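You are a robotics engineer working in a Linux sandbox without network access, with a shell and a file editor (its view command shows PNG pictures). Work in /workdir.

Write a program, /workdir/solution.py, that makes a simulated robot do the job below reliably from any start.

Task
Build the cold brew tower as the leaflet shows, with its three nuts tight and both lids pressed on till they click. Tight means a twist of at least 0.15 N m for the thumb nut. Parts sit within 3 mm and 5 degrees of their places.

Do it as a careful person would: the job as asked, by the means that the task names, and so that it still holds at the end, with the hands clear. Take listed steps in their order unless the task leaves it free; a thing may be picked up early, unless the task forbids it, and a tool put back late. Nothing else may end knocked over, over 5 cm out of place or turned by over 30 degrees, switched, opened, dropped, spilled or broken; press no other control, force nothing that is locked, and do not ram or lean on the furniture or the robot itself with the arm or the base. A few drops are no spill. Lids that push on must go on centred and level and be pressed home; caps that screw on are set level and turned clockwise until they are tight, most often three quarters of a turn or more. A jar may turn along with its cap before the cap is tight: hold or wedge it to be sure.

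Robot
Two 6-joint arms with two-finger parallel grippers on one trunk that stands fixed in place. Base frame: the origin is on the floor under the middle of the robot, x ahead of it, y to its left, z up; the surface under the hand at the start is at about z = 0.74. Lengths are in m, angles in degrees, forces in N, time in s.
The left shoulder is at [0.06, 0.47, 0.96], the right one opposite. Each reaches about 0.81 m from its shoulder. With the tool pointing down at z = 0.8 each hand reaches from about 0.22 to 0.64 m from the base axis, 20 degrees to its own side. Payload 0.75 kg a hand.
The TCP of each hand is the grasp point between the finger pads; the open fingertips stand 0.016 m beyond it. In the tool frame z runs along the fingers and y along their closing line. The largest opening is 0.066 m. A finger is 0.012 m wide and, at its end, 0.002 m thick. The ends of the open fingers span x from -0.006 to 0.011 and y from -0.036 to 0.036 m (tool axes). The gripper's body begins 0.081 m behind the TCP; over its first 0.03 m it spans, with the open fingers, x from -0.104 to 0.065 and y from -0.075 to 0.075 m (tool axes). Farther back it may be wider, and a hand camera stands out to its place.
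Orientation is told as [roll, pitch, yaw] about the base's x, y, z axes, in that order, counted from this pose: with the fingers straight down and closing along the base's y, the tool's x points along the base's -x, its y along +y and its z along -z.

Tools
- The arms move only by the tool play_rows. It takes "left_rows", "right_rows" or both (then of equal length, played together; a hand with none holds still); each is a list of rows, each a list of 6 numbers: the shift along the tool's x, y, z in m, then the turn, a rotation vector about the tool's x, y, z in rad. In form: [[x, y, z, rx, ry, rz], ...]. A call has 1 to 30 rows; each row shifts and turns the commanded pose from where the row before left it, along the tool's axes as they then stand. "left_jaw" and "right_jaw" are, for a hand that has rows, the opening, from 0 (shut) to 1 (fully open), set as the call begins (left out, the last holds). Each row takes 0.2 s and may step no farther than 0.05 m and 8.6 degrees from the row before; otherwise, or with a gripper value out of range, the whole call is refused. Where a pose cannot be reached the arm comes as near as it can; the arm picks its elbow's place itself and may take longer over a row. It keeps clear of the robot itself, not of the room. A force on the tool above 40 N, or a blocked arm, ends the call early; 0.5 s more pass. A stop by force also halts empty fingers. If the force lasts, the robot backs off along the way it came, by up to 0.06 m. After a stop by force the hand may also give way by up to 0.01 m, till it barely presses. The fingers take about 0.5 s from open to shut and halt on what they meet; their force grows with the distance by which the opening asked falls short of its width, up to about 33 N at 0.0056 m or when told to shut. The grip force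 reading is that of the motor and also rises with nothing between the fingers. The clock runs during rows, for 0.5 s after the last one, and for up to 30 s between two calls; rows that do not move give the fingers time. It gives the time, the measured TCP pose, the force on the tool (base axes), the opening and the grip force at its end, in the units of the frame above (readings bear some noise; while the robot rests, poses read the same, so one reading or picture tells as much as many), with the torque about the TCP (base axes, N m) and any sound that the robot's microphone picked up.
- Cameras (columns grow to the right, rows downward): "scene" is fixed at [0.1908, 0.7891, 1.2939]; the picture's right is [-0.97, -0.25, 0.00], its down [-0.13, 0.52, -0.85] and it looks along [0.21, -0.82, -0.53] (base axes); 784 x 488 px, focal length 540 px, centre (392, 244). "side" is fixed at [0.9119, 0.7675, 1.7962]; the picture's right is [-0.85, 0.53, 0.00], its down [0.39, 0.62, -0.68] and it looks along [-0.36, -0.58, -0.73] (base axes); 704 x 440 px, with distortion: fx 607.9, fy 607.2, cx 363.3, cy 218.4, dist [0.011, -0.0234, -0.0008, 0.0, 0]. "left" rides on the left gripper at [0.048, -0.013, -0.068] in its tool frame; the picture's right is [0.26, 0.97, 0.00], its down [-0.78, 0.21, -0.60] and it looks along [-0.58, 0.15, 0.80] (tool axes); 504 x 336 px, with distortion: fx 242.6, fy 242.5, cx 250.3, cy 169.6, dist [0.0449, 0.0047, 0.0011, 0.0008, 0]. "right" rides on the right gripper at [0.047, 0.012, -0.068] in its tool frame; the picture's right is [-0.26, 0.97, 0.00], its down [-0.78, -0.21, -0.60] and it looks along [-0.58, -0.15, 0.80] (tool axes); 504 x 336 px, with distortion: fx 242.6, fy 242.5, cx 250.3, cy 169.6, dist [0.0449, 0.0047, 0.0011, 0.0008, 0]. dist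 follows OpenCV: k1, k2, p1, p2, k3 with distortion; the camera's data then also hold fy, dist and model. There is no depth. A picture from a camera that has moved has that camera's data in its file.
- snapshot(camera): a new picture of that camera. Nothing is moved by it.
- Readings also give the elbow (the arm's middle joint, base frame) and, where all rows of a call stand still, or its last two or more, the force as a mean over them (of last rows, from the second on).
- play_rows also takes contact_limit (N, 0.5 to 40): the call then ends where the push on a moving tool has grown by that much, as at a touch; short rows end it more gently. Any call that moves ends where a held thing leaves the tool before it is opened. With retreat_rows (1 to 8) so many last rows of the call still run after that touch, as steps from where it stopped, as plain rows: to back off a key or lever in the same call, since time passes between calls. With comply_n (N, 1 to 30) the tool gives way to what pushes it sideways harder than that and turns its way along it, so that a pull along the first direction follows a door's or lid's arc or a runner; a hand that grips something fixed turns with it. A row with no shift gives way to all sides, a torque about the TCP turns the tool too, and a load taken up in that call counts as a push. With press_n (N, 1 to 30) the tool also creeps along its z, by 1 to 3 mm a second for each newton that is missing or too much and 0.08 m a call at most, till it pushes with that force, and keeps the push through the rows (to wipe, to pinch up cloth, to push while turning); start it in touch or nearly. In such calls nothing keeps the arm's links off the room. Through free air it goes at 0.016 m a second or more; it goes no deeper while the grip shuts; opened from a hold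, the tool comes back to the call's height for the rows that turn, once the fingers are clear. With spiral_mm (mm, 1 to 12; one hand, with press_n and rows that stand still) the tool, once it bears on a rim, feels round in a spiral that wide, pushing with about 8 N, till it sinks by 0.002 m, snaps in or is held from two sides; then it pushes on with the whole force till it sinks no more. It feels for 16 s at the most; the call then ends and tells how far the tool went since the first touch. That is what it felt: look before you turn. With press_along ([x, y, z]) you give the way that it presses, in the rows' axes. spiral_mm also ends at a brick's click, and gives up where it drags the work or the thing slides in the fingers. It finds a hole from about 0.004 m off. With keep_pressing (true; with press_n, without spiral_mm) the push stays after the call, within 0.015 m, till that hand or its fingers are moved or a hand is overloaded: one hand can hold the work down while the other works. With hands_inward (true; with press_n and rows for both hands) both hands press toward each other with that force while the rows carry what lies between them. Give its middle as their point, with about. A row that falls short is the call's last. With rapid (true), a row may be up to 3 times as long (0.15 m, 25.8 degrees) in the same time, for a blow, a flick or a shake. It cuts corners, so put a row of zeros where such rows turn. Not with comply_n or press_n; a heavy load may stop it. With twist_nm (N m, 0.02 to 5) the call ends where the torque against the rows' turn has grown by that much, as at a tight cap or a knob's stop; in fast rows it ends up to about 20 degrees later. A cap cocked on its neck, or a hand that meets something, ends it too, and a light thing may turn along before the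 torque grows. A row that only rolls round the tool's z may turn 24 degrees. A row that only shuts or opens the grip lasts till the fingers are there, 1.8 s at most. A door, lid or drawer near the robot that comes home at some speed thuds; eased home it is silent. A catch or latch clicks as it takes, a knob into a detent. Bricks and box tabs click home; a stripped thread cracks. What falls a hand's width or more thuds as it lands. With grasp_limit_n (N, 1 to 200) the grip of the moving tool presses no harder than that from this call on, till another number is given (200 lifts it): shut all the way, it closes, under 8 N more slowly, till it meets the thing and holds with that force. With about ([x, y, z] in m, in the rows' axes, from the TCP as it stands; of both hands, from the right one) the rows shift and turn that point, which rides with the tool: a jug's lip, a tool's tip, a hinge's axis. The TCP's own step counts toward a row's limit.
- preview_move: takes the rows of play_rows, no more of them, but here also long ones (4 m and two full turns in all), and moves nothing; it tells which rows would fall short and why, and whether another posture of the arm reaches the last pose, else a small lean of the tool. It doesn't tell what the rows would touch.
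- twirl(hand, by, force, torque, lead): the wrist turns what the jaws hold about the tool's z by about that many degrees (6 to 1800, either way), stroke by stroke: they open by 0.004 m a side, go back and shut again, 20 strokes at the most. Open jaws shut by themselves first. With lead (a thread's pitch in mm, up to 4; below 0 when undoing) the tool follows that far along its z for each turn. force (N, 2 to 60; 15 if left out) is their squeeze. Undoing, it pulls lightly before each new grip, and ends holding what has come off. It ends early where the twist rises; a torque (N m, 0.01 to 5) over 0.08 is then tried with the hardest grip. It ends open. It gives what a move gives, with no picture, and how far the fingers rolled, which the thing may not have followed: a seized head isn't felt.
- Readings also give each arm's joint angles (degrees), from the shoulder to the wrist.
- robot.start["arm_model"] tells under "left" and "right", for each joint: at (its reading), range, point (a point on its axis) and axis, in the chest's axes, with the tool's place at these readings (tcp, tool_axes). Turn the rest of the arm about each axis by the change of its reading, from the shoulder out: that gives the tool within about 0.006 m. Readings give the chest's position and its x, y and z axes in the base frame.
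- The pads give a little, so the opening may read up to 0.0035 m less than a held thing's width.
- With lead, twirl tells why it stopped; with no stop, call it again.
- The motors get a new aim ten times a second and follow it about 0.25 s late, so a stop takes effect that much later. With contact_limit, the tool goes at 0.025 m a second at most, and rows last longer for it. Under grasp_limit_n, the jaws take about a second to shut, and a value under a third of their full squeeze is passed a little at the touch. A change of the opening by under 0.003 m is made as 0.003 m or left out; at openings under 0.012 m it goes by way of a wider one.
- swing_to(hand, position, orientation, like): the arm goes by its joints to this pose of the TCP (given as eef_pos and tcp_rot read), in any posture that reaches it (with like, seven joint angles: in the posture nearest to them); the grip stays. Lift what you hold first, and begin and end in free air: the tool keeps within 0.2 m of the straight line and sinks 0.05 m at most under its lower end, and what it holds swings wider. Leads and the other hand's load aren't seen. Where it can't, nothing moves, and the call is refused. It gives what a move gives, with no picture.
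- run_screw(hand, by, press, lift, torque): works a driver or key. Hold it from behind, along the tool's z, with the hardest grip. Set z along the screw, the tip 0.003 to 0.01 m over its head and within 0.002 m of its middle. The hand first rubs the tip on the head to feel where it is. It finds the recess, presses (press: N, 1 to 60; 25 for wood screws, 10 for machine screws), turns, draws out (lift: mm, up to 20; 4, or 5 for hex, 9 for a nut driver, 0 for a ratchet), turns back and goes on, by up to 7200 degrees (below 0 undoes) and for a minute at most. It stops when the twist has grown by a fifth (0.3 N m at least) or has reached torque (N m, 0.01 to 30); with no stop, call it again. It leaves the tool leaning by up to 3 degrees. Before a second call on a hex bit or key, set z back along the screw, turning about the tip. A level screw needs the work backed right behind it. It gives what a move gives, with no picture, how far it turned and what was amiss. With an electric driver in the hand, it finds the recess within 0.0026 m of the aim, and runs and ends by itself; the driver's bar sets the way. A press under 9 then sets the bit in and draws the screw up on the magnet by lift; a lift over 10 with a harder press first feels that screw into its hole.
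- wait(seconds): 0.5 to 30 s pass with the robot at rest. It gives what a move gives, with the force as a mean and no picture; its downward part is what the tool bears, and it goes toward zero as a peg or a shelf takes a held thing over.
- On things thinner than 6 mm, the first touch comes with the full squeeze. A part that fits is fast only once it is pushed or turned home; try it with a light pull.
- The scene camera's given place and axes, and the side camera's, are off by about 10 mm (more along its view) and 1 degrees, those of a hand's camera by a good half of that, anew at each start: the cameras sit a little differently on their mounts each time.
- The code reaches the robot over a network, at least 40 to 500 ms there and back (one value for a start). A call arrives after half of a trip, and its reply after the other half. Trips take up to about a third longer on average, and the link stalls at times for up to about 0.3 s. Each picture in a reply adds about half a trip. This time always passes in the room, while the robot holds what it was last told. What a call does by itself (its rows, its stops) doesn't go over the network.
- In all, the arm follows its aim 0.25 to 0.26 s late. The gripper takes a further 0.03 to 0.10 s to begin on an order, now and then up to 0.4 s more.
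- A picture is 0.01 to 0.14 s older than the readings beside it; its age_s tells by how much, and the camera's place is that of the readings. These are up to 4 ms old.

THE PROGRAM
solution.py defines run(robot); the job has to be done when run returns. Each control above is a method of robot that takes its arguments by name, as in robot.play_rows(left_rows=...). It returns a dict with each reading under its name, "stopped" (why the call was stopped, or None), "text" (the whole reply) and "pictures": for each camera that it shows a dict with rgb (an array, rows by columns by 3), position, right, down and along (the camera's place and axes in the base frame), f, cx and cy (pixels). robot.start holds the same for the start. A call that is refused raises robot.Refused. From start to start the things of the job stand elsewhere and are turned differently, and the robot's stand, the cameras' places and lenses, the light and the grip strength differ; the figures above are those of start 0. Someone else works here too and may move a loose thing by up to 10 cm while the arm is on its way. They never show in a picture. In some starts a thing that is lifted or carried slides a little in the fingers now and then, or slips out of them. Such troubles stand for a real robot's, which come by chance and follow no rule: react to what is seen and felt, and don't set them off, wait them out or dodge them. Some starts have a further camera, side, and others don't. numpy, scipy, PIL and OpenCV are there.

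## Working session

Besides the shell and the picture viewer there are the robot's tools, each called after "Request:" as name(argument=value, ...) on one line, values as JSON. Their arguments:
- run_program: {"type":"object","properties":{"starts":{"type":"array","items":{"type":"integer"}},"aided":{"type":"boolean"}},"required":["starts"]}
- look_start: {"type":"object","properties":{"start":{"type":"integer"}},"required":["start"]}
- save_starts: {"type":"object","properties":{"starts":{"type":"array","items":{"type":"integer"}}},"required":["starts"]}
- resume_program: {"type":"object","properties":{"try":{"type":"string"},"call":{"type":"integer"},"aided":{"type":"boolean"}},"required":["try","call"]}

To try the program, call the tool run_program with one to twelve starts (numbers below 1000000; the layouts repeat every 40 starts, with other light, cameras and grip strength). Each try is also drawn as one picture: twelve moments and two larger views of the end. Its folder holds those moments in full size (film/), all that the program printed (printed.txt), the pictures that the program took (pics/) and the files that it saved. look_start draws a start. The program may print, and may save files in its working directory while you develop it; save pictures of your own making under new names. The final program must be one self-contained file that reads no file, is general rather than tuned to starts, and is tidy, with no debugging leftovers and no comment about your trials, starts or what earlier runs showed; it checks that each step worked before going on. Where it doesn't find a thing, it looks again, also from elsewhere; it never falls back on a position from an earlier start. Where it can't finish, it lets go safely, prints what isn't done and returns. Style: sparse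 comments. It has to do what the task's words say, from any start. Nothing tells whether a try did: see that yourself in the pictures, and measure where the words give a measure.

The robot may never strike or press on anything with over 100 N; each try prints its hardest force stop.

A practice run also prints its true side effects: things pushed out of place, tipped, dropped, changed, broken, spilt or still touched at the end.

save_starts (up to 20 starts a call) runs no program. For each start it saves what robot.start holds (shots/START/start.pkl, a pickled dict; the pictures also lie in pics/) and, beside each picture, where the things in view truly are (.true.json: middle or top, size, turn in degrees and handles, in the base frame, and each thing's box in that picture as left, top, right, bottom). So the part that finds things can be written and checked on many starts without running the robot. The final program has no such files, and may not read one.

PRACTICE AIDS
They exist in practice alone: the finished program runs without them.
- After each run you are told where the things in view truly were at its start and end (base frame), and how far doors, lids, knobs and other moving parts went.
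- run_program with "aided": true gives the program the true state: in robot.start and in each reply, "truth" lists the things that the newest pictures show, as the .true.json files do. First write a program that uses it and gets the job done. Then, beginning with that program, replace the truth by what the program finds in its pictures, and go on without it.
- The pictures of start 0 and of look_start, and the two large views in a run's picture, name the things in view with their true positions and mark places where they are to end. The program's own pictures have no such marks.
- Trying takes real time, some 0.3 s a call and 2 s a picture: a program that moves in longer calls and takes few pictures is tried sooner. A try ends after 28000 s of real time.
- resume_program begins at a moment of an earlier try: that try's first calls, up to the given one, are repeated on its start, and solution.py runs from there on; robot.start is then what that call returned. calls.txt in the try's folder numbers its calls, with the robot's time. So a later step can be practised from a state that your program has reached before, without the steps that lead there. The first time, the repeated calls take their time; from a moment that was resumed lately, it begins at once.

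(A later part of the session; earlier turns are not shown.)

```bash
cd /workdir; sed -n 1,300p src/k_tower.py
```

```text
# ---------------------------------------------------------------- the tower

Step = collections.namedtuple("Step", "name mate place entry")


def step(name, mate, height, entry, where=(0, 0, 0)):
    """A part's foot ends at a height in its mate's frame; they first meet when it is higher by entry. Both in mm."""
    return Step(name, mate, where + height * MM * UP, entry * MM)


LEAFLET = [step("coaster", "base", 16.3, 4), step("beaker", "coaster", 9.3, 3.7), step("brown lid", "beaker", 52, 8),
           *(step("sleeve", "base", 20, 215, post) for post in POSTS), step("shelf", "base", 115, 120),
           step("cup", "shelf", -12.3, 20.3), step("filter", "cup", 23, 41),
           *(step("sleeve", "base", 123, 112, post) for post in POSTS), step("shelf", "base", 218, 17),
           *(step("nut", "base", 231.5, 3.5, post) for post in POSTS),
           step("tank", "shelf", -8, 16), step("pale lid", "tank", 64, 8), step("needle", "pale lid", -58.3, 74.5)]
IN_TOWER = np.array([2 * MM, 2 * MM, 2 * MM, 2 * DEG, 2 * DEG, DEG])
AS_BUILT = np.array([2 * MM, 2 * MM, MM, 0.15 * DEG, 0.15 * DEG, 1.5 * DEG])
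LOOSELY = np.array([MM, MM, 0.5 * MM, 0, 0, 0])
FINGERTIP = np.array([8.5, 0, 16]) * MM
ROD_TIP = turned([(0, 3, 190, 235)], [(2.3, 235)])
NUT_TRAVEL, OVER_NUT, PITCH, TIGHT = 5.5 * MM, 26 * MM, MM, 0.22
POST_GRIPS = grips(0, 70, 18, 34, 15, range(55, 86, 10)) + grips(0, 190, 18, 34, 15, (70, 80, 90), 0.7)


def touching(arm, tilt, tip):
    """The pose in the tool of a level face that the fingertips touch."""
    return seat_in(arm, Grip(), tilt, tip)


class Builder(Hands):
    """The leaflet's steps."""

    def mate(self, step):
        return [part for part in self.built if part.name == step.mate][-1]

    def target(self, step):
        return self.mate(step).pose @ frame(None, step.place)

    def whole(self):
        base = self.built[0]
        solid = [part.shape.at(carry(inverse(base.seat), part.place)) for part in self.built[1:] if not part.shape.glass]
        return Thing("tower", base.seat, sum(solid, base.shape), self.built)

    def entrance(self, step):
        """A stand-in for what a part meets as it goes in."""
        mate = self.mate(step)
        if step.mate != "base" or step.name == "coaster":
            return Thing(mate.name, mate.seat, covers=[mate])
        tips = [ROD_TIP.at(post) for post in POSTS if step.name == "shelf" or norm((post - step.place)[:2]) < MM]
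        return Thing("rods", mate.seat, sum(tips[1:], tips[0]), [mate])

    def refit_tower(self, views, scale=1):
        """Moves all that is built onto the first arm's views, and each view onto it; tells whether they show it."""
        for view in views:
            view.locate()
        whole, things = self.whole(), self.known()
        others = [view for view in views if view.arm is not views[0].arm]
        undo = remember([*self.built, *views])
        was = whole.seat  #D
        tower = Play(whole, AS_BUILT * [scale, scale, 1, 1, 1, scale], [whole, *self.built])
        plays = [tower, Play(whole, BETWEEN_ARMS, others), *(Play(whole, PER_VIEW, [view]) for view in views)]
        for play, own in zip(plays, ([view for view in views if view not in others], others, *([view] for view in views))):
            seek([play], [whole], own, things)
        found, sought = refine(plays, [whole], views, things)
        say('tower', round(share_of(found, sought), 2), (found / np.maximum(sought, 1))[0], sought[0], (whole.place - was[:3, 3]) * 1000, np.degrees(to_rotvec(whole.seat[:3, :3] @ was[:3, :3].T)), round(np.degrees(lean(whole.seat)), 2), 'arms', plays[1].used[:3] * 2.5); keep('tower', views, [whole], self)  #D
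        if found.sum() < 0.45 * sought.sum():
            undo()
        return found.sum() > 0.45 * sought.sum() - 15

    def confirm_tower(self, views):
        if not (self.refit_tower(views) or self.refit_tower(views, 3)):
            raise Trouble("the tower isn't where it was")

    def find_tower(self):
        base = self.built[0]
        if len(self.built) == 1:
            return self.inspect(base)
        views = []
        for arm in self.arms:
            self.park(arm.partner)
            views += self.watch(arm, base, 1, (45, 60))
        if not any([self.refit_tower(views, scale) for scale in (6, 2, 1)]):
            raise Trouble("the tower isn't where it was")

    def way_to_post(self, arm, grip, poses, post):
        """The mark and the tool's poses of the best way to hold a post while the base goes through some poses."""
        base, start, spaces, options = self.built[0], self.built[0].seat, [], []
        for base.seat in (poses[0], poses[-1]):
            spaces.append(self.space(arm, width=grip.opening, other=len(poses) == 1))
        base.seat = start
        for tilt, swing in itertools.product(grip.tilts, range(-80, 81, 10)):
            places = carry(poses, post[None])[:, 0]
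            tools = frame(turn(2, bearing(places[0] - SHOULDER[arm.hand]) + swing * DEG), places) @ inverse(seat_in(arm, grip, tilt))
            before = tools[0] @ frame(None, -0.04 * UP)
            path = trace(arm.hand, [before, *tools])
            if path is not None:
                ends = (way_down(space, tool, 0.0).mark for space, tool in zip([spaces[0], *spaces], [before, *tools[[0, -1]]]))
                options.append((min(comfort(path), *ends) - abs(swing) / 400, tools))
        return max(options, key=lambda option: option[0], default=(0, None))

    def hold_post(self, arm, grip, tool):
        base = self.built[0]
        tool = inverse(base.seat) @ tool
        arm.jaws(grip.opening)
        self.travel(arm, joints(arm.hand, base.seat @ tool @ frame(None, -0.04 * UP)))
        self.confirm_tower([arm.look()])
        arm.way_out = -0.05 * UP
        arm.line(base.seat @ tool, 0.05)
        arm.settle(base.seat @ tool, 1.2 * MM, 2)
        arm.jaws(0, grip.force)
        say('post', arm.hand, arm.width * 1000)  #D
        if abs(arm.width - grip.width) > 4 * MM:
            raise Trouble("the post wasn't caught")

    def leave_post(self, arm, grip):
        arm.jaws(grip.opening)
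        self.back_out(arm)

    def stand(self):
        """Slides the base to where both arms reach over it, with a rod towards each shoulder."""
        base = self.built[0]
        for _ in range(5):
            self.inspect(base)
            spots = [spot for spot in self.free_spots(0.088, self.built)
                     if self.room_at(np.linspace(base.place, spot, 12)[2:], self.built).min() > 0.08] + [base.place]
            spot = min(spots, key=lambda spot: np.abs(spot[:2] - [0.335, -0.02]).sum())
            yaw = wrap(bearing(base.seat[:, 0]), 120 * DEG)
            base.seat = frame(turn(2, yaw), base.place)
            say('stand', base.place * 1000, round(np.degrees(yaw), 1), 'to', spot * 1000)  #D
            if norm((spot - base.place)[:2]) < 0.012 and abs(yaw) < 8 * DEG:
                return
            self.slide(frame(None, [*spot[:2], base.place[2]]))
        raise Trouble("the base doesn't go where it is wanted")

    def slide(self, target):
        """Draws the base along by a rod in each hand, or with one hand if the other can't reach."""
        base, grip = self.built[0], grips(0, 58, 6, 26, 200, range(45, 76, 10))[0]
        poses = np.concatenate([[base.seat], blend(base.seat, target, 24)])
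        plans = {arm: self.way_to_post(arm, grip, poses, post) for arm, post in zip(self.arms, POSTS[1:])}
        say('slide', [round(p[0], 2) for p in plans.values()])  #D
        plans = {arm: tools for arm, (mark, tools) in plans.items() if mark > 0.25}
        if not plans:
            raise Trouble("the base is out of reach")
        for arm, tools in plans.items():
            self.hold_post(arm, grip, base.seat @ inverse(poses[0]) @ tools[0])
        next(iter(plans)).send(*(arm.orders(trace(arm.hand, tools[1:], arm.q)) for arm, tools in plans.items()))
        base.seat = target
        for arm in plans:
            self.leave_post(arm, grip)

    def vantage(self, arm, step, shun):
        """Two postures from which the other arm best sees how this arm's load lies against the tower."""
        load, things = arm.load, self.known()
        near = abs(self.astray_by(load, step)[1] - step.entry) < 0.025
        parts, size = (load, self.entrance(step) if near else self.whole()), 5 + (load.name == "shelf")

        def gain(view):
            plays = [Play(load, np.repeat([3 * MM, 3 * DEG], 3)), Play(load, BETWEEN_ARMS, [view])]
            slopes = np.vstack([edge_points(part, view, things)[3] @ np.hstack([play.effect(part, view) for play in plays])
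                                for part in parts])
            both = 0.2 * slopes.T @ slopes + np.diag(np.repeat([0, 1], 6))
            return (both[:6, :6] - both[:6, 6:] @ np.linalg.solve(both[6:, 6:], both[6:, :6]))[:size, :size]

        arm.partner.open_wide()
        return self.viewpoints(arm.partner, load.place - 0.03 * UP * (not near), 2, (50, 65, 78, 90),
                               (0.15, 0.19, 0.24, 0.3), gain, shun)

    def gauge(self, arm, step, postures=()):
        """Measures the load against the tower, from other postures if need be; gives those that served."""
        shun = []
        for _ in range(3):
            postures = postures or self.vantage(arm, step, shun)
            others = self.views_from(arm.partner, postures)
            if self.relate(arm, step, arm.look(), others):
                return postures
            shun, postures = shun + postures, []
        raise Trouble(f"the {arm.load.name} and the tower can't be made out")

    def relate(self, arm, step, own, others):
        """Puts the tower where this arm's load would meet it, by views of both; tells whether they show them."""
        load, views, things = arm.load, [own, *others], self.known()
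        plays = self.regard(arm, own, others)
        whole, entrance, undo = self.whole(), self.entrance(step), remember(self.built)
        was, foot = whole.seat, load.seat  #D
        tower, local = Play(whole, AS_BUILT * [1.3, 1.3, 2, 1, 1, 1], [whole, entrance, *self.built]), Play(entrance, LOOSELY)
        seek([tower], [whole], others or views, things)
        for play in plays[2:]:
            seek([play], [load, whole], play.members, things, [0.6])
        seek([local], [entrance], views, things, [0.7])
        found, sought = refine([*plays, tower, local], [load, entrance, whole], views, things, [1, 1, 0.3])
        say('gauge', *(f'{f.sum():.0f}/{s.sum():.0f}' for f, s in zip(found, sought)), (found[2] / np.maximum(sought[2], 1)), 'tower', (whole.place - was[:3, 3]) * 1000, np.degrees(to_rotvec(whole.seat[:3, :3] @ was[:3, :3].T)), 'local', local.used[:3], 'foot', (inverse(foot) @ load.seat)[:3, 3] * 1000); keep('gauge', views, [load, self.mate(step)], self)  #D
        if not plays or share_of(found[2], sought[2]) < 0.4:
            undo()
            return False
        miss = entrance.place - self.mate(step).place
        for part in self.built:
            part.seat = shifted(part.seat, miss)
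        return True

    def astray_by(self, part, step):
        """How far a part is beside and above its place, and how much it leans."""
        off = inverse(self.target(step)) @ part.pose
        return norm(off[:2, 3]), off[2, 3], lean(off)

    def snapped(self):
        return any("snap" in arm.heard for arm in self.arms)

    def bring(self, arm, step):
        """Holds the load just over where it enters its mate."""
        load = arm.load
        for _ in range(3):
            way = self.way_in(arm, self.target(step))
            say('bring', round(way.mark, 2), None if way.path is None else np.degrees(way.path[[0, -1]]).round().tolist())  #D
            if way.mark < 0.08:
                break
            self.travel(arm, way.path[0])
            arm.ahead, planned = list(forward(arm.hand, way.path)), way.mark
            if self.astray_by(load, step)[1] > step.entry + 0.035:
                self.gauge(arm, step)
            else:
                self.regard(arm, arm.look())
            way = self.way_in(arm, self.target(step), way.tool)
            if way.mark > max(0.05, min(0.5 * planned, 0.25)):
                arm.line(shifted(way.tool, max(self.astray_by(load, step)[1], step.entry + 0.012) * UP))
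                arm.line(shifted(way.tool, (step.entry + 0.012) * UP))
                return
        raise Awkward(f"no way to bring the {load.name} in")

    def insert(self, arm, step):
        """Feels the held part into its mate; whenever it stands on the rim, it is measured afresh and aimed a little aside."""
        load, watcher, postures = arm.load, arm.partner, []
        depth, inside = max(step.entry - 0.007, -1.5 * MM), max(step.entry - 4 * MM, step.entry / 2)
        self.bring(arm, step)
        for attempt in range(16):
            postures = self.gauge(arm, step, postures if attempt % 3 else [])
            way = self.way_in(arm, self.target(step), arm.pose)
            say('off', (load.place - self.target(step)[:3, 3]) * 1000, round(np.degrees(apart(arm.pose, way.tool)[1]), 1), round(way.mark, 2))  #D
            if way.mark < 0.02 or apart(arm.pose, way.tool)[1] > 8 * DEG:
                self.get_clear(arm)
                self.bring(arm, step)
                postures = []
                continue
            tool = shifted(way.tool, np.clip(0.25 * (attempt - 2), 0, 1.2) * MM * heading(2.4 * attempt))
            if apart(arm.pose, tool)[1] > 2 * DEG:
                arm.line(shifted(tool, (step.entry + 0.008) * UP), 0.04)
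            arm.settle(shifted(tool, (step.entry + 0.004) * UP), 0.5 * MM, 6, load.seat[:3, 3])
            was = load.place - self.target(step)[:3, 3]  #D
            arm.line(shifted(tool, depth * UP), 0.025)
            say('probed', was * 1000, (load.place - self.target(step)[:3, 3] - step.entry * UP) * 1000, arm.force)  #D
            if self.astray_by(load, step)[1] < inside + 2 * MM:
                self.gauge(arm, step, sorted(postures, key=lambda q: np.abs(q - watcher.q).max()))
            beside, above, slant = self.astray_by(load, step)
            say('in?', np.array([beside * 1000, (above - step.entry) * 1000, np.degrees(slant)]))  #D
            if beside < 4 * MM and above + min(load.shape.radius, 0.055) * max(slant - DEG, 0) < inside or self.snapped():
                return
            arm.line(shifted(tool, (step.entry + 0.01) * UP), 0.04)
        raise Awkward(f"the {step.name} doesn't go in")

    def lower(self, arm, step):
        """Lowers the load in stages, and eases it where it sticks."""
        load = arm.load
        for _ in range(4):
            goal = aligned(arm.pose, load, self.target(step))
            for height in spaced(max(self.astray_by(load, step)[1], -MM), -1.5 * MM, 0.04)[1:]:
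                arm.line(shifted(goal, height * UP), 0.04)
                say('lower', round(height * 1000), (load.place - self.target(step)[:3, 3] - height * UP) * 1000, arm.force)  #D
                if self.astray_by(load, step)[1] > height + 7 * MM:
                    break
            if self.astray_by(load, step)[1] < 6 * MM or self.snapped():
                return
            arm.line(shifted(arm.pose, 3 * MM * UP), 0.025)
            self.gauge(arm, step)
        raise Trouble(f"the {step.name} sticks on its way down")

    def hangs(self, part, step, views):
        """Looks for a part all along its way in; tells whether it is there."""
        guesses = []
        for height in spaced(0.006, step.entry + 0.006, 0.009):
            part.seat = shifted(self.target(step), height * UP)
            guesses.append((likeness(part, views, self.things, IN_TOWER * [1, 1, 2, 1.5, 1.5, 1]), part.seat))
        score, seat = max(guesses, key=lambda guess: guess[0])
        part.seat = seat if score > 0.7 else self.target(step)
        say('hangs', round(score, 2), (seat[:3, 3] - self.target(step)[:3, 3]) * 1000, np.degrees(lean(seat)))  #D
        return score > 0.7

    def sits(self, arm, part, step, play=3 * MM):
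        """Looks whether a part that was let go is in its place."""
        slants, views = (20, 40, 55) if part.name == "filter" else (45, 60, 75), []
        part.seat, part.astray = self.target(step), False
        for watcher, count in ((arm.partner, 1), (arm, 1), (arm, 2)):
            views += self.watch(watcher, part, count, slants)
            if watcher is arm:
                self.confirm_tower(views)
                part.seat = self.target(step)
                score = likeness(part, views, self.things, IN_TOWER)
                beside, above, slant = self.astray_by(part, step)
                off = inverse(self.target(step)) @ part.pose; say('CHECK', part.name, round(score, 2), off[:3, 3] * 1000, np.degrees(off[:2, 2])); keep('check', views, [part, self.mate(step)], self)  #D
```

```bash
cd /workdir; sed -n 301,600p src/k_tower.py; cat dev/harness.py dev/mk.sh dev/full.py dev/noscrew.py
```

```text
                if score > 0.55 and beside < (3.3 if step.name == "coaster" else 4.5) * MM and above < play and slant < 3 * DEG:
                    shift = (part.place - self.target(step)[:3, 3]) * [1, 1, 0]
                    part.seat = shifted(self.target(step), shift * min(1, 1.5 * MM / (beside + 1e-9)))
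                    return True
        if self.snapped():
            part.seat = self.target(step)
            return True
        part.astray = score < 0.55 and not self.hangs(part, step, views)
        return False

    def placed(self, step):
        """The part of a step, if it already sits in its place."""
        for part in self.loose(step.name):
            if not part.holder and self.astray_by(part, step)[0] < 0.012 and self.sits(self.nearest_arm(part.place), part, step):
                return part

    def add(self, step):
        part = self.placed(step)
        if not part:
            arm = self.fetch(step.name, self.target(step))
            part = arm.load
            self.insert(arm, step)
            self.lower(arm, step)
            self.let_go(arm, self.start_thread(arm, part) if step.name == "nut" else ())
            if not self.sits(arm, part, step):
                raise Trouble(f"the {part.name} isn't in its place")
        self.built.append(part)

    def pushes(self, step):
        """The ways to push the coaster home between two rods: mark, arm, direction from the base, first and last pose."""
        base = self.built[0]
        for arm, tilt, gap in itertools.product(self.arms, np.radians([45, 52]), np.radians([60, 180, 300])):
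            seat = touching(arm, tilt, np.array([-2, 0, 16]) * MM) @ frame(None, [0.025, 0, -0.014])
            end = frame(turn(2, gap + np.pi), step.place) @ inverse(seat)
            start, space = shifted(end, 0.063 * heading(gap)), self.space(arm, self.loose("coaster"), width=0.016, other=False)
            mark = min(way_down(space, base.pose @ end, 0).mark, way_down(space, base.pose @ start, 0.07).mark)
            yield mark, arm, heading(gap), start, end

    def push(self, arm, start, end):
        base = self.built[0]
        self.park(arm.partner)
        arm.jaws(0.016)
        self.travel(arm, joints(arm.hand, shifted(base.pose @ start, 0.05 * UP)))
        self.confirm_tower([arm.look()])
        arm.line(base.pose @ start)
        arm.settle(base.pose @ start, 0.8 * MM, 3)
        arm.way_out = (inverse(end) @ start)[:3, 3]
        arm.line(base.pose @ end, 0.025)
        self.back_out(arm)
        arm.line(shifted(arm.pose, 0.05 * UP))

    def lay_coaster(self, step):
        """The open hand doesn't pass between the rods, so the coaster is set on the plate and pushed into its recess."""
        if not any(part.holder or self.in_tower(part.place) for part in self.loose("coaster")):
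            self.stand()
        for part in self.loose("coaster"):
            if part.astray:
                self.search(part)
        coaster = next((part for part in self.loose("coaster") if not part.holder and self.in_tower(part.place)), None)
        if not coaster:
            side = max(self.pushes(step), key=lambda push: push[0] + 0.3 * (push[1] is self.right))[2]
            beside = Step("coaster", "base", 0.048 * side + 0.02 * UP, 0)
            arm = self.fetch("coaster", self.target(beside))
            coaster = arm.load
            self.bring(arm, beside)
            self.gauge(arm, beside)
            tool = aligned(arm.pose, coaster, self.target(beside))
            arm.settle(shifted(tool, 0.005 * UP), MM, 3, PAD)
            arm.line(tool, 0.025)
            self.let_go(arm)
        off = carry(inverse(self.target(step)), coaster.place)
        _, arm, _, start, end = max(self.pushes(step), key=lambda push: (
            round(push[2] @ off, 6), push[0] + 0.3 * (push[1] is self.right and push[0] > 0.25)))
        self.push(arm, start, end)
        if not self.sits(arm, coaster, step):
            raise Trouble("the coaster isn't in its place")
        self.built.append(coaster)

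    def press(self, step):
        """Presses a lid home with the fingertips, harder and harder till it snaps."""
        lid, ways = self.built[-1], []
        top = frame(None, lid.shape.height * UP)
        for arm, tilt in itertools.product(self.arms, np.radians([0, 9, 11, 13, 20, 30, 45, 60])):
            space = self.space(arm, [lid], width=0.022, other=False)
            way = best_way(space, lid.pose @ top, touching(arm, tilt, FINGERTIP), self.rise_over((lid.pose @ top)[:3, 3]))
            ways.append((min(way.mark, 0.5) + 0.5 * np.cos(tilt) + 0.05 * way.mark, way, arm))
        _, way, arm = max(ways, key=lambda entry: entry[0])
        say('press', arm.hand, round(way.mark, 2), round(np.degrees(np.arccos(-way.tool[2, 2]))))  #D
        if way.mark < 0.05:
            raise Trouble(f"no way to press the {lid.name}")
        tool = inverse(lid.pose) @ way.tool
        self.park(arm.partner)
        arm.jaws(0.022)
        self.travel(arm, way.path[0])
        self.confirm_tower([arm.look()])
        tool = lid.pose @ tool
        arm.line(shifted(tool, (arm.pose[2, 3] - tool[2, 3]) * UP))
        arm.line(shifted(tool, 0.008 * UP))
        arm.settle(shifted(tool, 0.005 * UP), 0.8 * MM, 4)
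        for force in range(3, 37, 3):
            arm.bear(shifted(tool, -MM * UP), FINGERTIP + arm.fingers, force)
            say('force', force, (carry(arm.pose, FINGERTIP) - carry(tool, FINGERTIP)) * 1000, arm.force, arm.heard)  #D
            if self.snapped() or norm(arm.force) > 34:
                break
        arm.line(shifted(tool, 0.01 * UP), 0.03)
        self.get_clear(arm)

    def close(self, step):
        self.add(step)
        try:
            if not self.snapped():
                self.press(step)
        finally:
            lid = self.built.pop()
        if not self.snapped():
            raise Trouble(f"the {lid.name} doesn't snap on")
        self.built.append(lid)

    def swing_round(self, arm, tool, axis, way, space, most):
        """The joints' path as far as the tool can go round an upright axis, one way or the other."""
        path, back = [joints(arm.hand, tool, arm.q if arm.load else None)], shifted(tool, -axis)
        while path[0] is not None and 5 * len(path) <= most:
            q = joints(arm.hand, shifted(frame(turn(2, way * 5 * DEG * len(path))) @ back, axis), path[-1])
            if q is None or comfort(q[None]) < 0.4 or len(path) % 3 == 0 and space.clearance(q) < 0.008:
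                break
            path.append(q)
        return path

    def start_thread(self, arm, nut):
        """Turns a nut that was just set on; gives the way back."""
        space = self.space(arm, self.built, load=False)
        tool = shifted(aligned(arm.pose, nut, frame(None, nut.place)), -1.5 * MM * UP)
        path = self.swing_round(arm, tool, nut.place, -1, space, 45)
        say('start thread', 5 * len(path) - 5)  #D
        arm.follow(path, 0.12)
        return path[::-1]

    def stroke_for(self, arm, nut):
        """The worth of an arm's best stroke on a nut, and its tool's poses, as seen from the nut."""
        options, space = [(0, None)], self.space(arm, self.built, width=0.04, other=False)
        for tilt in np.radians([0, 4, 8, 12, 16, 22, 30, 40]):
            tool = frame(turn(2, bearing(nut.place - SHOULDER[arm.hand]))) @ inverse(seat_in(arm, GRIPS["nut"][0], tilt))
            back, on = (5 * len(self.swing_round(arm, shifted(tool, nut.place), nut.place, way, space, 105)) - 10 for way in (1, -1))
            angles = np.radians(np.arange(back, -on - 1, -5))
            stroke = frame(turn(2, angles), np.outer(angles - back * DEG, UP) * PITCH / (2 * np.pi)) @ tool
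            if min(back, on) >= 0 and len(stroke) >= 8 and way_down(space, shifted(stroke[len(stroke) // 2], nut.place), OVER_NUT).mark > 0.15:
                options.append(((back + on) / (1 + 2 * tilt), stroke))
        return max(options, key=lambda option: option[0])

    def plan_screwing(self, nut):
        """The arm that turns a nut and its stroke, and the grip and pose with which the other holds another post."""
        base, plans = self.built[0], []
        posts = [post for post in POSTS if norm((carry(base.seat, post) - nut.place)[:2]) > 0.02]
        for arm in self.arms:
            worth, stroke = self.stroke_for(arm, nut)
            arm.ahead = list(shifted(stroke[::4], nut.place)) if worth else []
            for grip, post in itertools.product(POST_GRIPS, posts) if worth else ():
                mark, tools = self.way_to_post(arm.partner, grip, base.seat[None], post)
                if mark > 0.12:
                    plans.append((worth * min(0.3 + mark, 1) * grip.worth, arm, stroke, grip, tools[0]))
                    say('  hold', arm.hand, round(worth), 5 * len(stroke), round(grip.height, 2), round(mark, 2)) if not REC else 0  #D
            arm.ahead = []
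        if not plans:
            raise Trouble("no way to turn the nut and hold the tower")
        return max(plans, key=lambda plan: plan[0])[1:]

    def twist(self, arm, nut, stroke):
        """One stroke with the hardest grip; tells whether it was ended by the nut's resistance."""
        arm.settle(shifted(stroke[0], nut.place), 1.2 * MM, 1, PAD)
        arm.jaws(0)
        if abs(arm.width - GRIPS["nut"][0].width) > 4 * MM:
            raise Trouble("the nut wasn't caught")
        stopped = False
        try:
            arm.follow(trace(arm.hand, shifted(stroke, nut.place - 0.5 * MM * UP), arm.q), rest=0, twist_nm=TIGHT)
        except Halted as halt:
            stopped = "torque" in str(halt)
            if "force" in str(halt) and not stopped:
                raise
        say('turn', round(np.degrees(apart(arm.pose, stroke[0])[1])), 'of', 5 * len(stroke) - 5, stopped, 'h', round((nut.place[2] - self.built[0].place[2]) * 1000, 1), 'tz', round(-arm.torque @ arm.pose[:3, 2], 3), round(arm.width * 1000, 1), arm.force, arm.heard)  #D
        arm.jaws(0.04)
        return stopped

    def keep_track(self, nut, view, slack):
        """Measures a nut on its rod; the tower is taken to have moved only as far as the slack doesn't explain."""
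        was = nut.seat
        if fit(nut, [view], self.things, np.repeat([2 * MM, 0], 3))[0] < 0.4:
            nut.seat = was
            raise Trouble("the nut can't be made out")
        aside = (nut.place - was[:3, 3]) * [1, 1, 0]
        say('nut seen', aside * 1000)  #D
        nut.seat = shifted(nut.seat, -aside)
        for part in self.built:
            part.seat = shifted(part.seat, aside * max(0, 1 - slack / (norm(aside) + 1e-9)))

    def screw(self, step):
        """Turns a nut down in strokes, while the other hand holds a post, till it resists twice running."""
        nut, stops = self.built[-1], 0
        for arm in self.arms:
            self.park(arm)
        arm, stroke, grip, hold = self.plan_screwing(nut)
        helper, middle = arm.partner, len(stroke) // 2

        def swing_to(index):
            here = np.argmin([apart(arm.pose, pose)[1] for pose in stroke])
            arm.follow(trace(arm.hand, shifted(stroke[spaced(here, index, 1).round().astype(int)], nut.place), arm.q))

        say('screw', arm.hand, round(np.degrees(np.arccos(-stroke[0][2, 2]))), 5 * len(stroke), 'hold', grip.height)  #D
        self.hold_post(helper, grip, hold)
        arm.jaws(0.04)
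        self.travel(arm, joints(arm.hand, shifted(stroke[middle], nut.place + OVER_NUT * UP)))
        self.keep_track(nut, arm.look(), 0.0)
        arm.line(shifted(stroke[middle], nut.place), 0.04)
        for _ in range(2 + 9 * 72 // len(stroke)):
            swing_to(0)
            self.keep_track(nut, arm.look(), 2 * MM)
            stops = (stops + 1) * self.twist(arm, nut, stroke)
            if stops == 2:
                break
        swing_to(middle)
        self.get_clear(arm)
        self.leave_post(helper, grip)
        self.find_tower()
        if not self.sits(arm, nut, step._replace(place=step.place - NUT_TRAVEL * UP), 2 * MM) or stops < 2:
            raise Trouble("the nut doesn't get tight")

    def recover(self, keep=False):
        """Frees the hands, and empties them unless they may keep what they hold."""
        self.unseen = []
        for arm in self.arms:
            if not arm.load and arm.width < 0.03:
                arm.jaws(arm.width + 0.016)
            self.get_clear(arm)
        for arm in self.arms:
            if not arm.load:
                self.park(arm)
        for arm in self.arms:
            if arm.load and not keep:
                self.set_down(arm, [arm.load.home] * (arm.load.home is not None) + self.places_for(arm.load))

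    def persist(self, action, *arguments):
        """Does something, and after a mishap sets things right and does it again."""
        trouble = None
        for attempt in range(8):
            try:
                if attempt:
                    self.recover(attempt % 3 and not isinstance(trouble, Awkward))
                    if self.built:
                        self.find_tower()
                return action(*arguments)
            except Exception as error:
                say('TROUBLE', repr(error) if isinstance(error, Trouble) else _tb.format_exc())  #D
                trouble = error
        raise Trouble(trouble)

    def carry_out(self, step):
        for arm in self.arms:
            arm.heard = ""
        self.persist({"coaster": self.lay_coaster, "brown lid": self.close, "pale lid": self.close}.get(step.name, self.add), step)
        if step.name == "nut":
            self.persist(self.screw, step)

    def finish(self):
        for _ in range(3):
            try:
                self.recover()
                for arm in self.arms:
                    self.park(arm)
                return
            except Exception as error:
                print(f"While clearing the hands: {error}")


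def run(robot):
    builder, steps = Builder(robot), list(LEAFLET)
    try:
        builder.wake()
        builder.persist(builder.calibrate)
        builder.persist(builder.prepare)
        while steps:
            checkpoint(builder, str(len(LEAFLET) - len(steps))); say('=====', steps[0].name)  #D
            builder.carry_out(steps[0])
            steps.pop(0)
        print("The tower is built.")
    except Exception as error:
        print(f"Stopped: {error}. Not done: {', '.join(step.name for step in steps)}.")
    builder.finish()


# ================================================================ DEV HARNESS (not in the final program)
import sys as _sys, types as _types, pickle as _pickle, time as _time, traceback as _tb, os as _os
np.set_printoptions(precision=2, suppress=True, linewidth=200)
_mod = _sys.modules.setdefault('sol', _types.ModuleType('sol'))
def _register():
    for _k, _v in list(globals().items()):
        if isinstance(_v, type) and _v.__module__ in (globals().get('__name__'), 'builtins', 'sol') and _k[0] != '_' and _v.__name__ == _k:
            try: _v.__module__ = 'sol'; setattr(_mod, _k, _v)
            except TypeError: pass
class Rec:
    def __init__(s, robot):
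        s.r = robot; s.start = robot.start; s.Refused = getattr(robot, 'Refused', Exception); s.n = 0; s.log = []; s.t = robot.start.get('time', 0); s.truth = robot.start.get('truth')
    def __getattr__(s, name):
        if name.startswith('__'): raise AttributeError(name)
        f = getattr(s.r, name)
        def call(**kw):
            s.n += 1
            try: o = f(**kw)
            except Exception as e:
                say('REFUSED', name, repr(e)[:300]); raise
            s.t = o.get('time', s.t)
            if 'truth' in o: s.truth = o['truth']
            s.log.append((s.n, name, kw, {k: v for k, v in o.items() if k not in ('pictures', 'text')}))
            odd = {k: v for k, v in o.items() if v is not None and name != 'snapshot' and k not in ('text', 'time', 'pictures', 'truth', 'taken', 'taken ', 'chest position', 'chest axes', 'stops so far', 'truth') and not k.startswith(('left_', 'right_')) and 'joints allow' not in k}
            if odd: say('ODD', name, str(odd)[:260])
            return o
        return call
    def __reduce__(s): return (type(None), ())
MAX_TROUBLE, MAX_REAL, T0 = 6, 9000, _time.time()
REC = None; LINES = []; KEEP = []
def say(*a):
    LINES.append(f"[{REC.n if REC else 0} {REC.t if REC else 0:.0f} {_time.time() - T0:.0f}] " + ' '.join(str(x) for x in a))
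    if REC and a and str(a[0]) == 'TROUBLE' and sum(' TROUBLE ' in l for l in LINES) > MAX_TROUBLE or REC and _time.time() - T0 > MAX_REAL and str(a[0]) != 'real' and not str(a[0]).startswith('Traceback'): raise KeyboardInterrupt('dev cap')
    if not REC: print(LINES[-1])
    elif len(LINES) % 10 == 0: open('say.txt', 'w').write('\n'.join(LINES) + '\n')
def save(name, obj):
    _register(); _pickle.dump(obj, open(name + '.pkl', 'wb'))
def harnessed(fn):
    def run(robot):
        global REC
        REC = Rec(robot); t = _time.time()
        try: fn(REC)
        except BaseException: say(_tb.format_exc()); print(_tb.format_exc()[-300:])
        finally:
            say('real', round(_time.time() - t), 'cpu', round(_time.process_time()))
            open('say.txt', 'w').write('\n'.join(LINES) + '\n'); save('calls', REC.log); save('keep', KEEP); print(LINES[-1])
    return run
def keep(tag, views, things, b):
    if not things or not views: return
    KEEP.append((len(LINES), tag, [(v.arm.hand, _png(v), v.pose, v.tools, v.widths) for v in views],
                 [(t.name, t.seat, t.holder and t.holder.hand, t.shape if t.name == 'tower' else None) for t in things],
                 [(t.name, t.seat, t.holder and t.holder.hand) for t in b.things if t not in things], REC and REC.truth))
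def restore(robot, path, n=0):
    _register()
    b = _pickle.load(open(path, 'rb')); robot.n = getattr(b, 'call_no', n)
    for a in b.arms: a.robot = robot; a.__dict__.setdefault('way_out', None); a.__dict__.setdefault('snags', [])
    for t in b.things: t.shape = SHAPES[t.name]; t.__dict__.setdefault('covers', set()); t.__dict__.setdefault('home', None)
    return b
def checkpoint(b, name):
    b.call_no = REC.n; say('CHECKPOINT', name); save('cp_' + name, b)
    open('say.txt', 'w').write('\n'.join(LINES) + '\n')
def dump_stock(b, views, spots):
    for v in views: v.__dict__.pop('tones', None)
    if b.built: save(f'stock{REC.n}', (b, views, spots, REC.truth))
def start_no(): return int(_os.getcwd().split('start')[-1])
def _png(v):
    if not hasattr(v, 'png'): v.png = cv2.imencode('.jpg', v.rgb, [cv2.IMWRITE_JPEG_QUALITY, 97, cv2.IMWRITE_JPEG_SAMPLING_FACTOR, cv2.IMWRITE_JPEG_SAMPLING_FACTOR_444])[1]
    return v.png
#!/bin/sh
cd /workdir; (cat src/*.py dev/harness.py; for f in "$@"; do cat dev/$f; done) > solution.py; python3 -m py_compile solution.py
run = harnessed(run)
Builder.screw = lambda self, step: None
MAX_TROUBLE, MAX_REAL = 8, 4200
```

```bash
cd /workdir; cat dev/lg.sh dev/tr.py dev/rt.py dev/lib.py dev/ks.py dev/tm.py; python3 dev/tm.py 27
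```

```text
#!/bin/sh
# lg.sh RUN START from to [width]
sed 's/np.float64//g; s/array//g' /workdir/runs/0$1_start$2/say.txt | awk -v a=$3 -v b=$4 '/^\[/{n=substr($1,2)+0} {if (n>=a && n<=b) print}' | sed -E 's/^\[([0-9]+) [0-9]+ [0-9]+\]/\1/; s/  +/ /g' | cut -c1-${5:-150}
# tr.py RUN:START a b [names]: calls with forces and truth of named things
from lib import *
from kv import rd
d=rd(*sys.argv[1].split(':')); C=pickle.load(open(d+'/calls.pkl','rb'))
a,b=int(sys.argv[2]),int(sys.argv[3]); names=sys.argv[4:]
last={}
for n,name,kw,o in C:
    if a<=n<=b:
        s=f"{n} {o.get('time',0):.0f} {name[:5]} "
        if name=='play_rows':
            h='left' if 'left_rows' in kw else 'right'
            s+=f"{h[0]} r{len(kw[h+'_rows'])} j{kw.get(h+'_jaw','')!s:.4} pos {np.array(o[h+'_eef_pos'])*1000} q {np.delete(o[h+'_joint angles'],2).round()} F {o[h+'_wrist_force']} w {o[h+'_grip_width']} {str(o['stopped'] or '')[:60]}"
        if name=='snapshot': s+=kw['camera']
        for t in o.get('truth') or []:
            if any(x in t['name'] for x in names):
                p=np.array(t['centre'])*1000
                if all(norm(p-x)>0.4 for x in last.setdefault(t['name'],[])[-30:]): s+=f"\n      {t['name']} {p} yaw {t['yaw']} tilt {t['tilt']}"; last[t['name']].append(p)
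        print(s)
# rt.py RUN START hand calls... : rod tips in the tool's frame, and model clearance
from lib import *
from kv import rd
def state(r,s,call):
    d=rd(r,s);cps=[pickle.load(open(f,'rb')) for f in glob.glob(d+'/cp_*.pkl')]
    nxt=min([c for c in cps if c.call_no>=call] or [max(cps,key=lambda c:c.call_no)],key=lambda c:c.call_no)
    return nxt,{n:(name,kw,o) for n,name,kw,o in pickle.load(open(d+'/calls.pkl','rb'))}
if __name__=='__main__':
    r,s,hand=sys.argv[1:4];calls=list(map(int,sys.argv[4:]));b,C=state(r,s,calls[0]);arm=b.arms[hand=='right']
    for c in calls:
        o=C[c][2]
        for a in b.arms: a.read(o)
        base=b.built[0];tips=carry(inverse(arm.pose),carry(base.seat,POSTS+.235*UP))
        pts=carry(arm.pose,arm.points(True,load=False));g=gap_to_rings(pts,base.rings());i=g.argmin()
        print(c,'q',np.degrees(arm.q).round(),'tips',(tips*1000).round().tolist(),'gap',round(g[i]*1000,1),'at',(arm.points(True,load=False)[i]*1000).round(),'F',arm.force,'T',arm.torque,[k for k in o if 'leant' in k])
import glob,sys,types,pickle,json,time
_m=sys.modules.setdefault('sol',types.ModuleType('sol'))
for _f in sorted(glob.glob('/workdir/src/*.py'))+['/workdir/dev/harness.py']: exec(compile(open(_f).read(),_f,'exec'),_m.__dict__)
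globals().update({k:v for k,v in _m.__dict__.items() if not k.startswith('__')})
sol=_m;_m._register()
sys.path.insert(0,'/workdir/dev')
from mont import mont,gam
def rundir(n): return glob.glob(f'/workdir/runs/{int(n):03d}_*')[0]
def ld(n,name): return pickle.load(open(f'{rundir(n)}/{name}.pkl','rb'))
def upright(v,g=.7): return gam(np.ascontiguousarray(v.rgb[::-1,::-1,::-1]),g)
def ld(n,name,s=None): return pickle.load(open(glob.glob(f'/workdir/runs/{int(n):03d}_start{"*" if s is None else s}')[0]+f'/{name}.pkl','rb'))
def overlay(v,things,around=None,size=320,zoom=None,others=None,g=1):
    c=around if around is not None else things[0];T=c.seen_in(v);px=v.project(carry(T,c.shape.skin));px=np.clip(px,0,[503,335]);lo,hi=px.min(0),px.max(0)
    S=max(hi-lo)*1.15+10 if zoom is None else zoom;k=size/S;o=(lo+hi)/2-S/2
    im=cv2.warpAffine(np.clip(v.tones,0,255).astype(np.uint8)[...,::-1],np.array([[k,0,-o[0]*k],[0,k,-o[1]*k]]),(size,size),flags=cv2.INTER_CUBIC)
    for t,col in zip(things,itertools.cycle([(0,255,0),(255,0,255),(0,255,255)])):
        P,_=outline(t,v,others or things)
        for p in (v.project(carry(t.seen_in(v),P))-o)*k: cv2.circle(im,(int(p[0]*8),int(p[1]*8)),6,col,-1,cv2.LINE_AA,3)
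    return np.ascontiguousarray(im[::-1,::-1])
# ks.py RUN:START:CALL[:tag[:views]] ... [opts]  : shows the KEEP entries made at those calls
from kv import *
import functools
@functools.cache
def load(r,s):
    d=rd(r,s); L=open(d+'/say.txt').read().split('\n'); L=[l for l in L if l.startswith('[')]
    return anyb(d),pickle.load(open(d+'/keep.pkl','rb')),L
def at(r,s,call,tag=None):
    b,K,L=load(r,s); return [(b,e) for e in K if L[e[0]-1].startswith(f'[{call} ') and (not tag or e[1]==tag)]
if __name__=='__main__':
    opts=dict(x.split('=') for x in sys.argv[1:] if '=' in x); ims=[];labs=[]
    for x in sys.argv[1:]:
        if '=' in x: continue
        r,s,call,*rest=x.split(':'); tag=rest[0] if rest else None
        for b,e in at(r,s,call,tag)[:1 if tag else None]:
            V,T,O=entry(b,e)
            for k,v in enumerate(V):
                if len(rest)>1 and str(k) not in rest[1]: continue
                if 'full' in opts:
                    im=np.ascontiguousarray(gam(np.ascontiguousarray(v.rgb[...,::-1]),.7))
                    if 'bare' not in opts:
                        for t,col in zip(T,itertools.cycle([(0,255,0),(255,0,255)])):
                            for p in v.project(carry(t.seen_in(v),outline(t,v,T+O)[0])): cv2.circle(im,(int(p[0]*8),int(p[1]*8)),5,col,-1,cv2.LINE_AA,3)
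                    ims.append(np.ascontiguousarray(im[::-1,::-1]))
                else: ims.append(overlay(v,[] if 'bare' in opts else T,T[0],size=int(opts.get('size',300)),zoom=float(opts['zoom']) if 'zoom' in opts else None,others=T+O))
                labs.append(f'{s}:{call}.{k} {e[1]} {v.arm.hand[0]}')
    mont(ims,int(opts.get('cols',min(len(ims),3 if 'full' in opts else 4))),'/workdir/pics/m.png',labs)
import sys,re,glob
run=sys.argv[1]
for d in sorted(glob.glob(f'/workdir/runs/0{run}_start*'),key=lambda d:int(d.split('start')[-1])):
    L=open(d+'/say.txt').read().split('\n');t=[];pr=[];tr=[]
    for l in L:
        m=re.match(r'\[(\d+) (\d+) (\d+)\] (.*)',l)
        if not m: continue
        last=int(m[2])
        if m[4].startswith('====='): t.append(int(m[2]));pr.append(0);tr.append(0)
        if m[4].startswith('probed') and pr: pr[-1]+=1
        if m[4].startswith('TROUBLE') and tr: tr[-1]+=1
    t.append(last)
    print(d.split('start')[-1].rjust(3),str(t[0]).rjust(4),' '.join(f"{b-a:4d}/{p}{'!'*min(k,3)}".ljust(8) for a,b,p,k in zip(t,t[1:],pr,tr)))
 63  157  212/0    250/1    421/2!!!  100/1    102/1    106/1    103/1    229/2!   104/1    110/1    112/1    107/1    175/5     98/1    148/1    142/1    102/1    114/1     98/1  
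 64  166  238/0    109/1    174/1    137/2    108/1    113/1    158/5    108/1    114/1    107/1    106/1    110/1     94/1    135/2    224/4    124/1    104/1    119/1    117/1  
 65  239 1071/0!!  113/1    182/1    110/1    125/1    114/1    542/23!  137/1    114/1    102/1    110/1    111/1    154/3    199/3    129/1     90/1  
 66  160  234/0    103/1    277/1!   108/1    106/1     98/1   1063/0!!!
 67  353  211/0    323/1!!  176/1    102/1    109/1     95/1    314/15   101/1    186/3     94/1    108/1    138/2    111/2    299/2!!  178/1!   114/1     93/1    132/1  
 68  169  251/0    118/1    179/1    109/1    100/1    100/1     93/1    115/1    151/1    100/1    114/1    110/1    179/1!   144/2    292/1!!!   98/1    110/1    225/2!   125/1  
 69  249  252/0    153/1    248/1    243/7    429/10   132/2    120/2    120/1    130/1    161/2    121/1    164/3     98/1    104/1    200/2    137/1    129/1     98/1  
 70  240  215/0    130/1    366/2!   121/1    231/5    140/2   1967/56!!!
 71  245  223/0    133/1    333/2!   107/1    120/1    134/1    122/1    110/1    130/1    113/1    112/1    116/1    134/2    119/1    123/1    246/3    114/1    140/1    131/1  
 72  166  233/0    183/2    196/1    169/2    111/1    119/1    124/1    113/1    125/1    137/2    108/1    166/3    158/4    112/1    122/1    144/1    113/1    122/1    115/1  
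 73  152  217/0    111/1    148/1    110/1    117/1     98/1    660/7!!!  100/1    107/1    106/1     98/1    102/1    210/7    104/1    131/1    118/1     84/1    104/1    109/1  
 74  153  237/0    115/1    176/1     94/1    100/1    104/1    122/1     97/1    114/1     90/1    105/1     96/1     82/1     93/1    118/1    107/1     90/1     92/1    117/1  
```

```bash
cd /workdir; for s in 63 64 65 66 67 68 69 70 71 72 73 74; do echo "== $s"; grep -E "TROUBLE|ODD|DROPPED" runs/027_start$s/say.txt | grep -v "heard" | cut -c1-220; done
```

```text
== 63
[367 740 848] TROUBLE Trouble('no free way for the left arm')
[369 760 875] ODD play_rows {'stopped': 'stopped in row 17 (right hand): the force on the tool passed its limit at 40 N (the readings are from after the stop) (hand on the other arm); the commanded pose is now the measur
[369 760 875] TROUBLE Halted('stopped in row 17 (right hand): the force on the tool passed its limit at 40 N (the readings are from after the stop) (hand on the other arm); the commanded pose is now the measured one')
[460 952 1114] TROUBLE Trouble("the brown lid doesn't snap on")
[772 1555 1808] TROUBLE Trouble('no free way for the left arm')
== 64
== 65
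[285 614 634] TROUBLE Trouble("the base doesn't go where it is wanted")
[448 955 940] TROUBLE Trouble("the base doesn't go where it is wanted")
[1148 2255 2346] TROUBLE Awkward("the shelf doesn't go in")
    if REC and a and str(a[0]) == 'TROUBLE' and sum(' TROUBLE ' in l for l in LINES) > MAX_TROUBLE or REC and _time.time() - T0 > MAX_REAL and str(a[0]) != 'real' and not str(a[0]).startswith('Traceback'): raise Keyboard
== 66
[292 590 648] ODD play_rows {'stopped': 'stopped in row 4 (right hand): the arm was blocked; the commanded pose is now the measured one', 'the right wrist leant on something, up to 14 N': '', 'stopped in row 4 (right han
[292 590 648] TROUBLE Halted('stopped in row 4 (right hand): the arm was blocked; the commanded pose is now the measured one')
[555 1127 1265] ODD play_rows {'stopped': 'stopped in row 8 (left hand): the held thing left the tool; the commanded pose is now the measured one', 'stopped in row 8 (left hand)': 'the held thing left the tool; the comma
[555 1127 1265] DROPPED shelf [ 330.38   55.35 1050.07] 0.0 stopped in row 8 (left hand): the held thing left the tool; the commanded pose is now the measured one
[555 1127 1265] TROUBLE Halted('the shelf has slipped from the fingers')
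[631 1266 1393] TROUBLE Trouble('the shelf is nowhere to be seen')
[703 1404 1522] TROUBLE Trouble('the shelf is nowhere to be seen')
[775 1542 1656] TROUBLE Trouble('the shelf is nowhere to be seen')
[850 1698 1794] TROUBLE Trouble('the shelf is nowhere to be seen')
[926 1858 1924] TROUBLE Trouble('the shelf is nowhere to be seen')
[1002 2008 2051] TROUBLE Trouble('the shelf is nowhere to be seen')
[1075 2149 2176] TROUBLE Trouble('the shelf is nowhere to be seen')
    say('TROUBLE', repr(error) if isinstance(error, Trouble) else _tb.format_exc())  #D
    if REC and a and str(a[0]) == 'TROUBLE' and sum(' TROUBLE ' in l for l in LINES) > MAX_TROUBLE or REC and _time.time() - T0 > MAX_REAL and str(a[0]) != 'real' and not str(a[0]).startswith('Traceback'): raise Keyboard
== 67
[271 598 657] TROUBLE Trouble("the beaker wasn't caught")
[339 725 768] TROUBLE Trouble("the beaker wasn't caught")
[475 996 1069] ODD play_rows {'the right wrist leant on something, up to 6 N': ''}
[476 998 1071] ODD wait {'the right wrist leant on something, up to 6 N': ''}
[478 1002 1080] ODD play_rows {'the right wrist leant on something, up to 7 N': ''}
[479 1003 1082] ODD swing_to {'the right wrist leant on something, up to 6 N': ''}
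[480 1008 1089] ODD play_rows {'the right wrist leant on something, up to 6 N': ''}
[481 1010 1092] ODD play_rows {'the right wrist leant on something, up to 6 N': ''}
[484 1013 1099] ODD play_rows {'the right wrist leant on something, up to 5 N': ''}
[1338 2459 2889] TROUBLE Trouble("the nut wasn't caught")
[1370 2525 2936] TROUBLE Trouble("the nut wasn't caught")
[1470 2735 3383] TROUBLE Traceback (most recent call last):
    if REC and a and str(a[0]) == 'TROUBLE' and sum(' TROUBLE ' in l for l in LINES) > MAX_TROUBLE or REC and _time.time() - T0 > MAX_REAL and str(a[0]) != 'real' and not str(a[0]).startswith('Traceback'): raise Keyboard
== 68
[876 1752 2066] ODD play_rows {'stopped': 'stopped in row 7 (left hand): the held thing left the tool; the commanded pose is now the measured one', 'stopped in row 7 (left hand)': 'the held thing left the tool; the comma
[876 1752 2066] DROPPED shelf [341.99 340.41 816.27] 0.0 stopped in row 7 (left hand): the held thing left the tool; the commanded pose is now the measured one
[876 1752 2066] TROUBLE Halted('the shelf has slipped from the fingers')
[1030 2048 2564] TROUBLE Traceback (most recent call last):
[1047 2097 2600] TROUBLE Traceback (most recent call last):
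[1065 2148 2642] TROUBLE Traceback (most recent call last):
[1262 2568 3262] TROUBLE Trouble("the pale lid wasn't caught")
== 69
[167 389 441] ODD play_rows {'the left wrist leant on something, up to 5 N': ''}
[175 398 451] ODD play_rows {'the left wrist leant on something, up to 4 N': ''}
[176 400 454] ODD play_rows {'the left wrist leant on something, up to 4 N': ''}
    if REC and a and str(a[0]) == 'TROUBLE' and sum(' TROUBLE ' in l for l in LINES) > MAX_TROUBLE or REC and _time.time() - T0 > MAX_REAL and str(a[0]) != 'real' and not str(a[0]).startswith('Traceback'): raise Keyboard
== 70
[315 706 780] TROUBLE Awkward('no way to bring the brown lid in')
[816 1636 1868] TROUBLE Awkward('no way to bring the shelf in')
[1045 2004 2303] TROUBLE Awkward('no way to bring the shelf in')
[1122 2169 2488] TROUBLE Awkward('no way to bring the shelf in')
[1232 2403 2840] TROUBLE Trouble('the shelf sticks on its way down')
[1241 2430 2868] TROUBLE Awkward('no way to bring the shelf in')
[1277 2524 2947] TROUBLE Awkward('no way to bring the shelf in')
[1543 2991 3466] TROUBLE Awkward("the shelf doesn't go in")
[1784 3410 3921] TROUBLE Awkward("the shelf doesn't go in")
    say('TROUBLE', repr(error) if isinstance(error, Trouble) else _tb.format_exc())  #D
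    if REC and a and str(a[0]) == 'TROUBLE' and sum(' TROUBLE ' in l for l in LINES) > MAX_TROUBLE or REC and _time.time() - T0 > MAX_REAL and str(a[0]) != 'real' and not str(a[0]).startswith('Traceback'): raise Keyboard
== 71
[284 633 681] TROUBLE Trouble('the brown lid has moved')
== 72
== 73
[583 1098 1364] TROUBLE Trouble('the shelf sticks on its way down')
[652 1230 1639] TROUBLE Trouble('the shelf sticks on its way down')
[659 1251 1668] TROUBLE Awkward('no way to bring the shelf in')
[801 1460 1977] TROUBLE Trouble('the shelf sticks on its way down')
[808 1482 2006] TROUBLE Awkward('no way to bring the shelf in')
== 74
```

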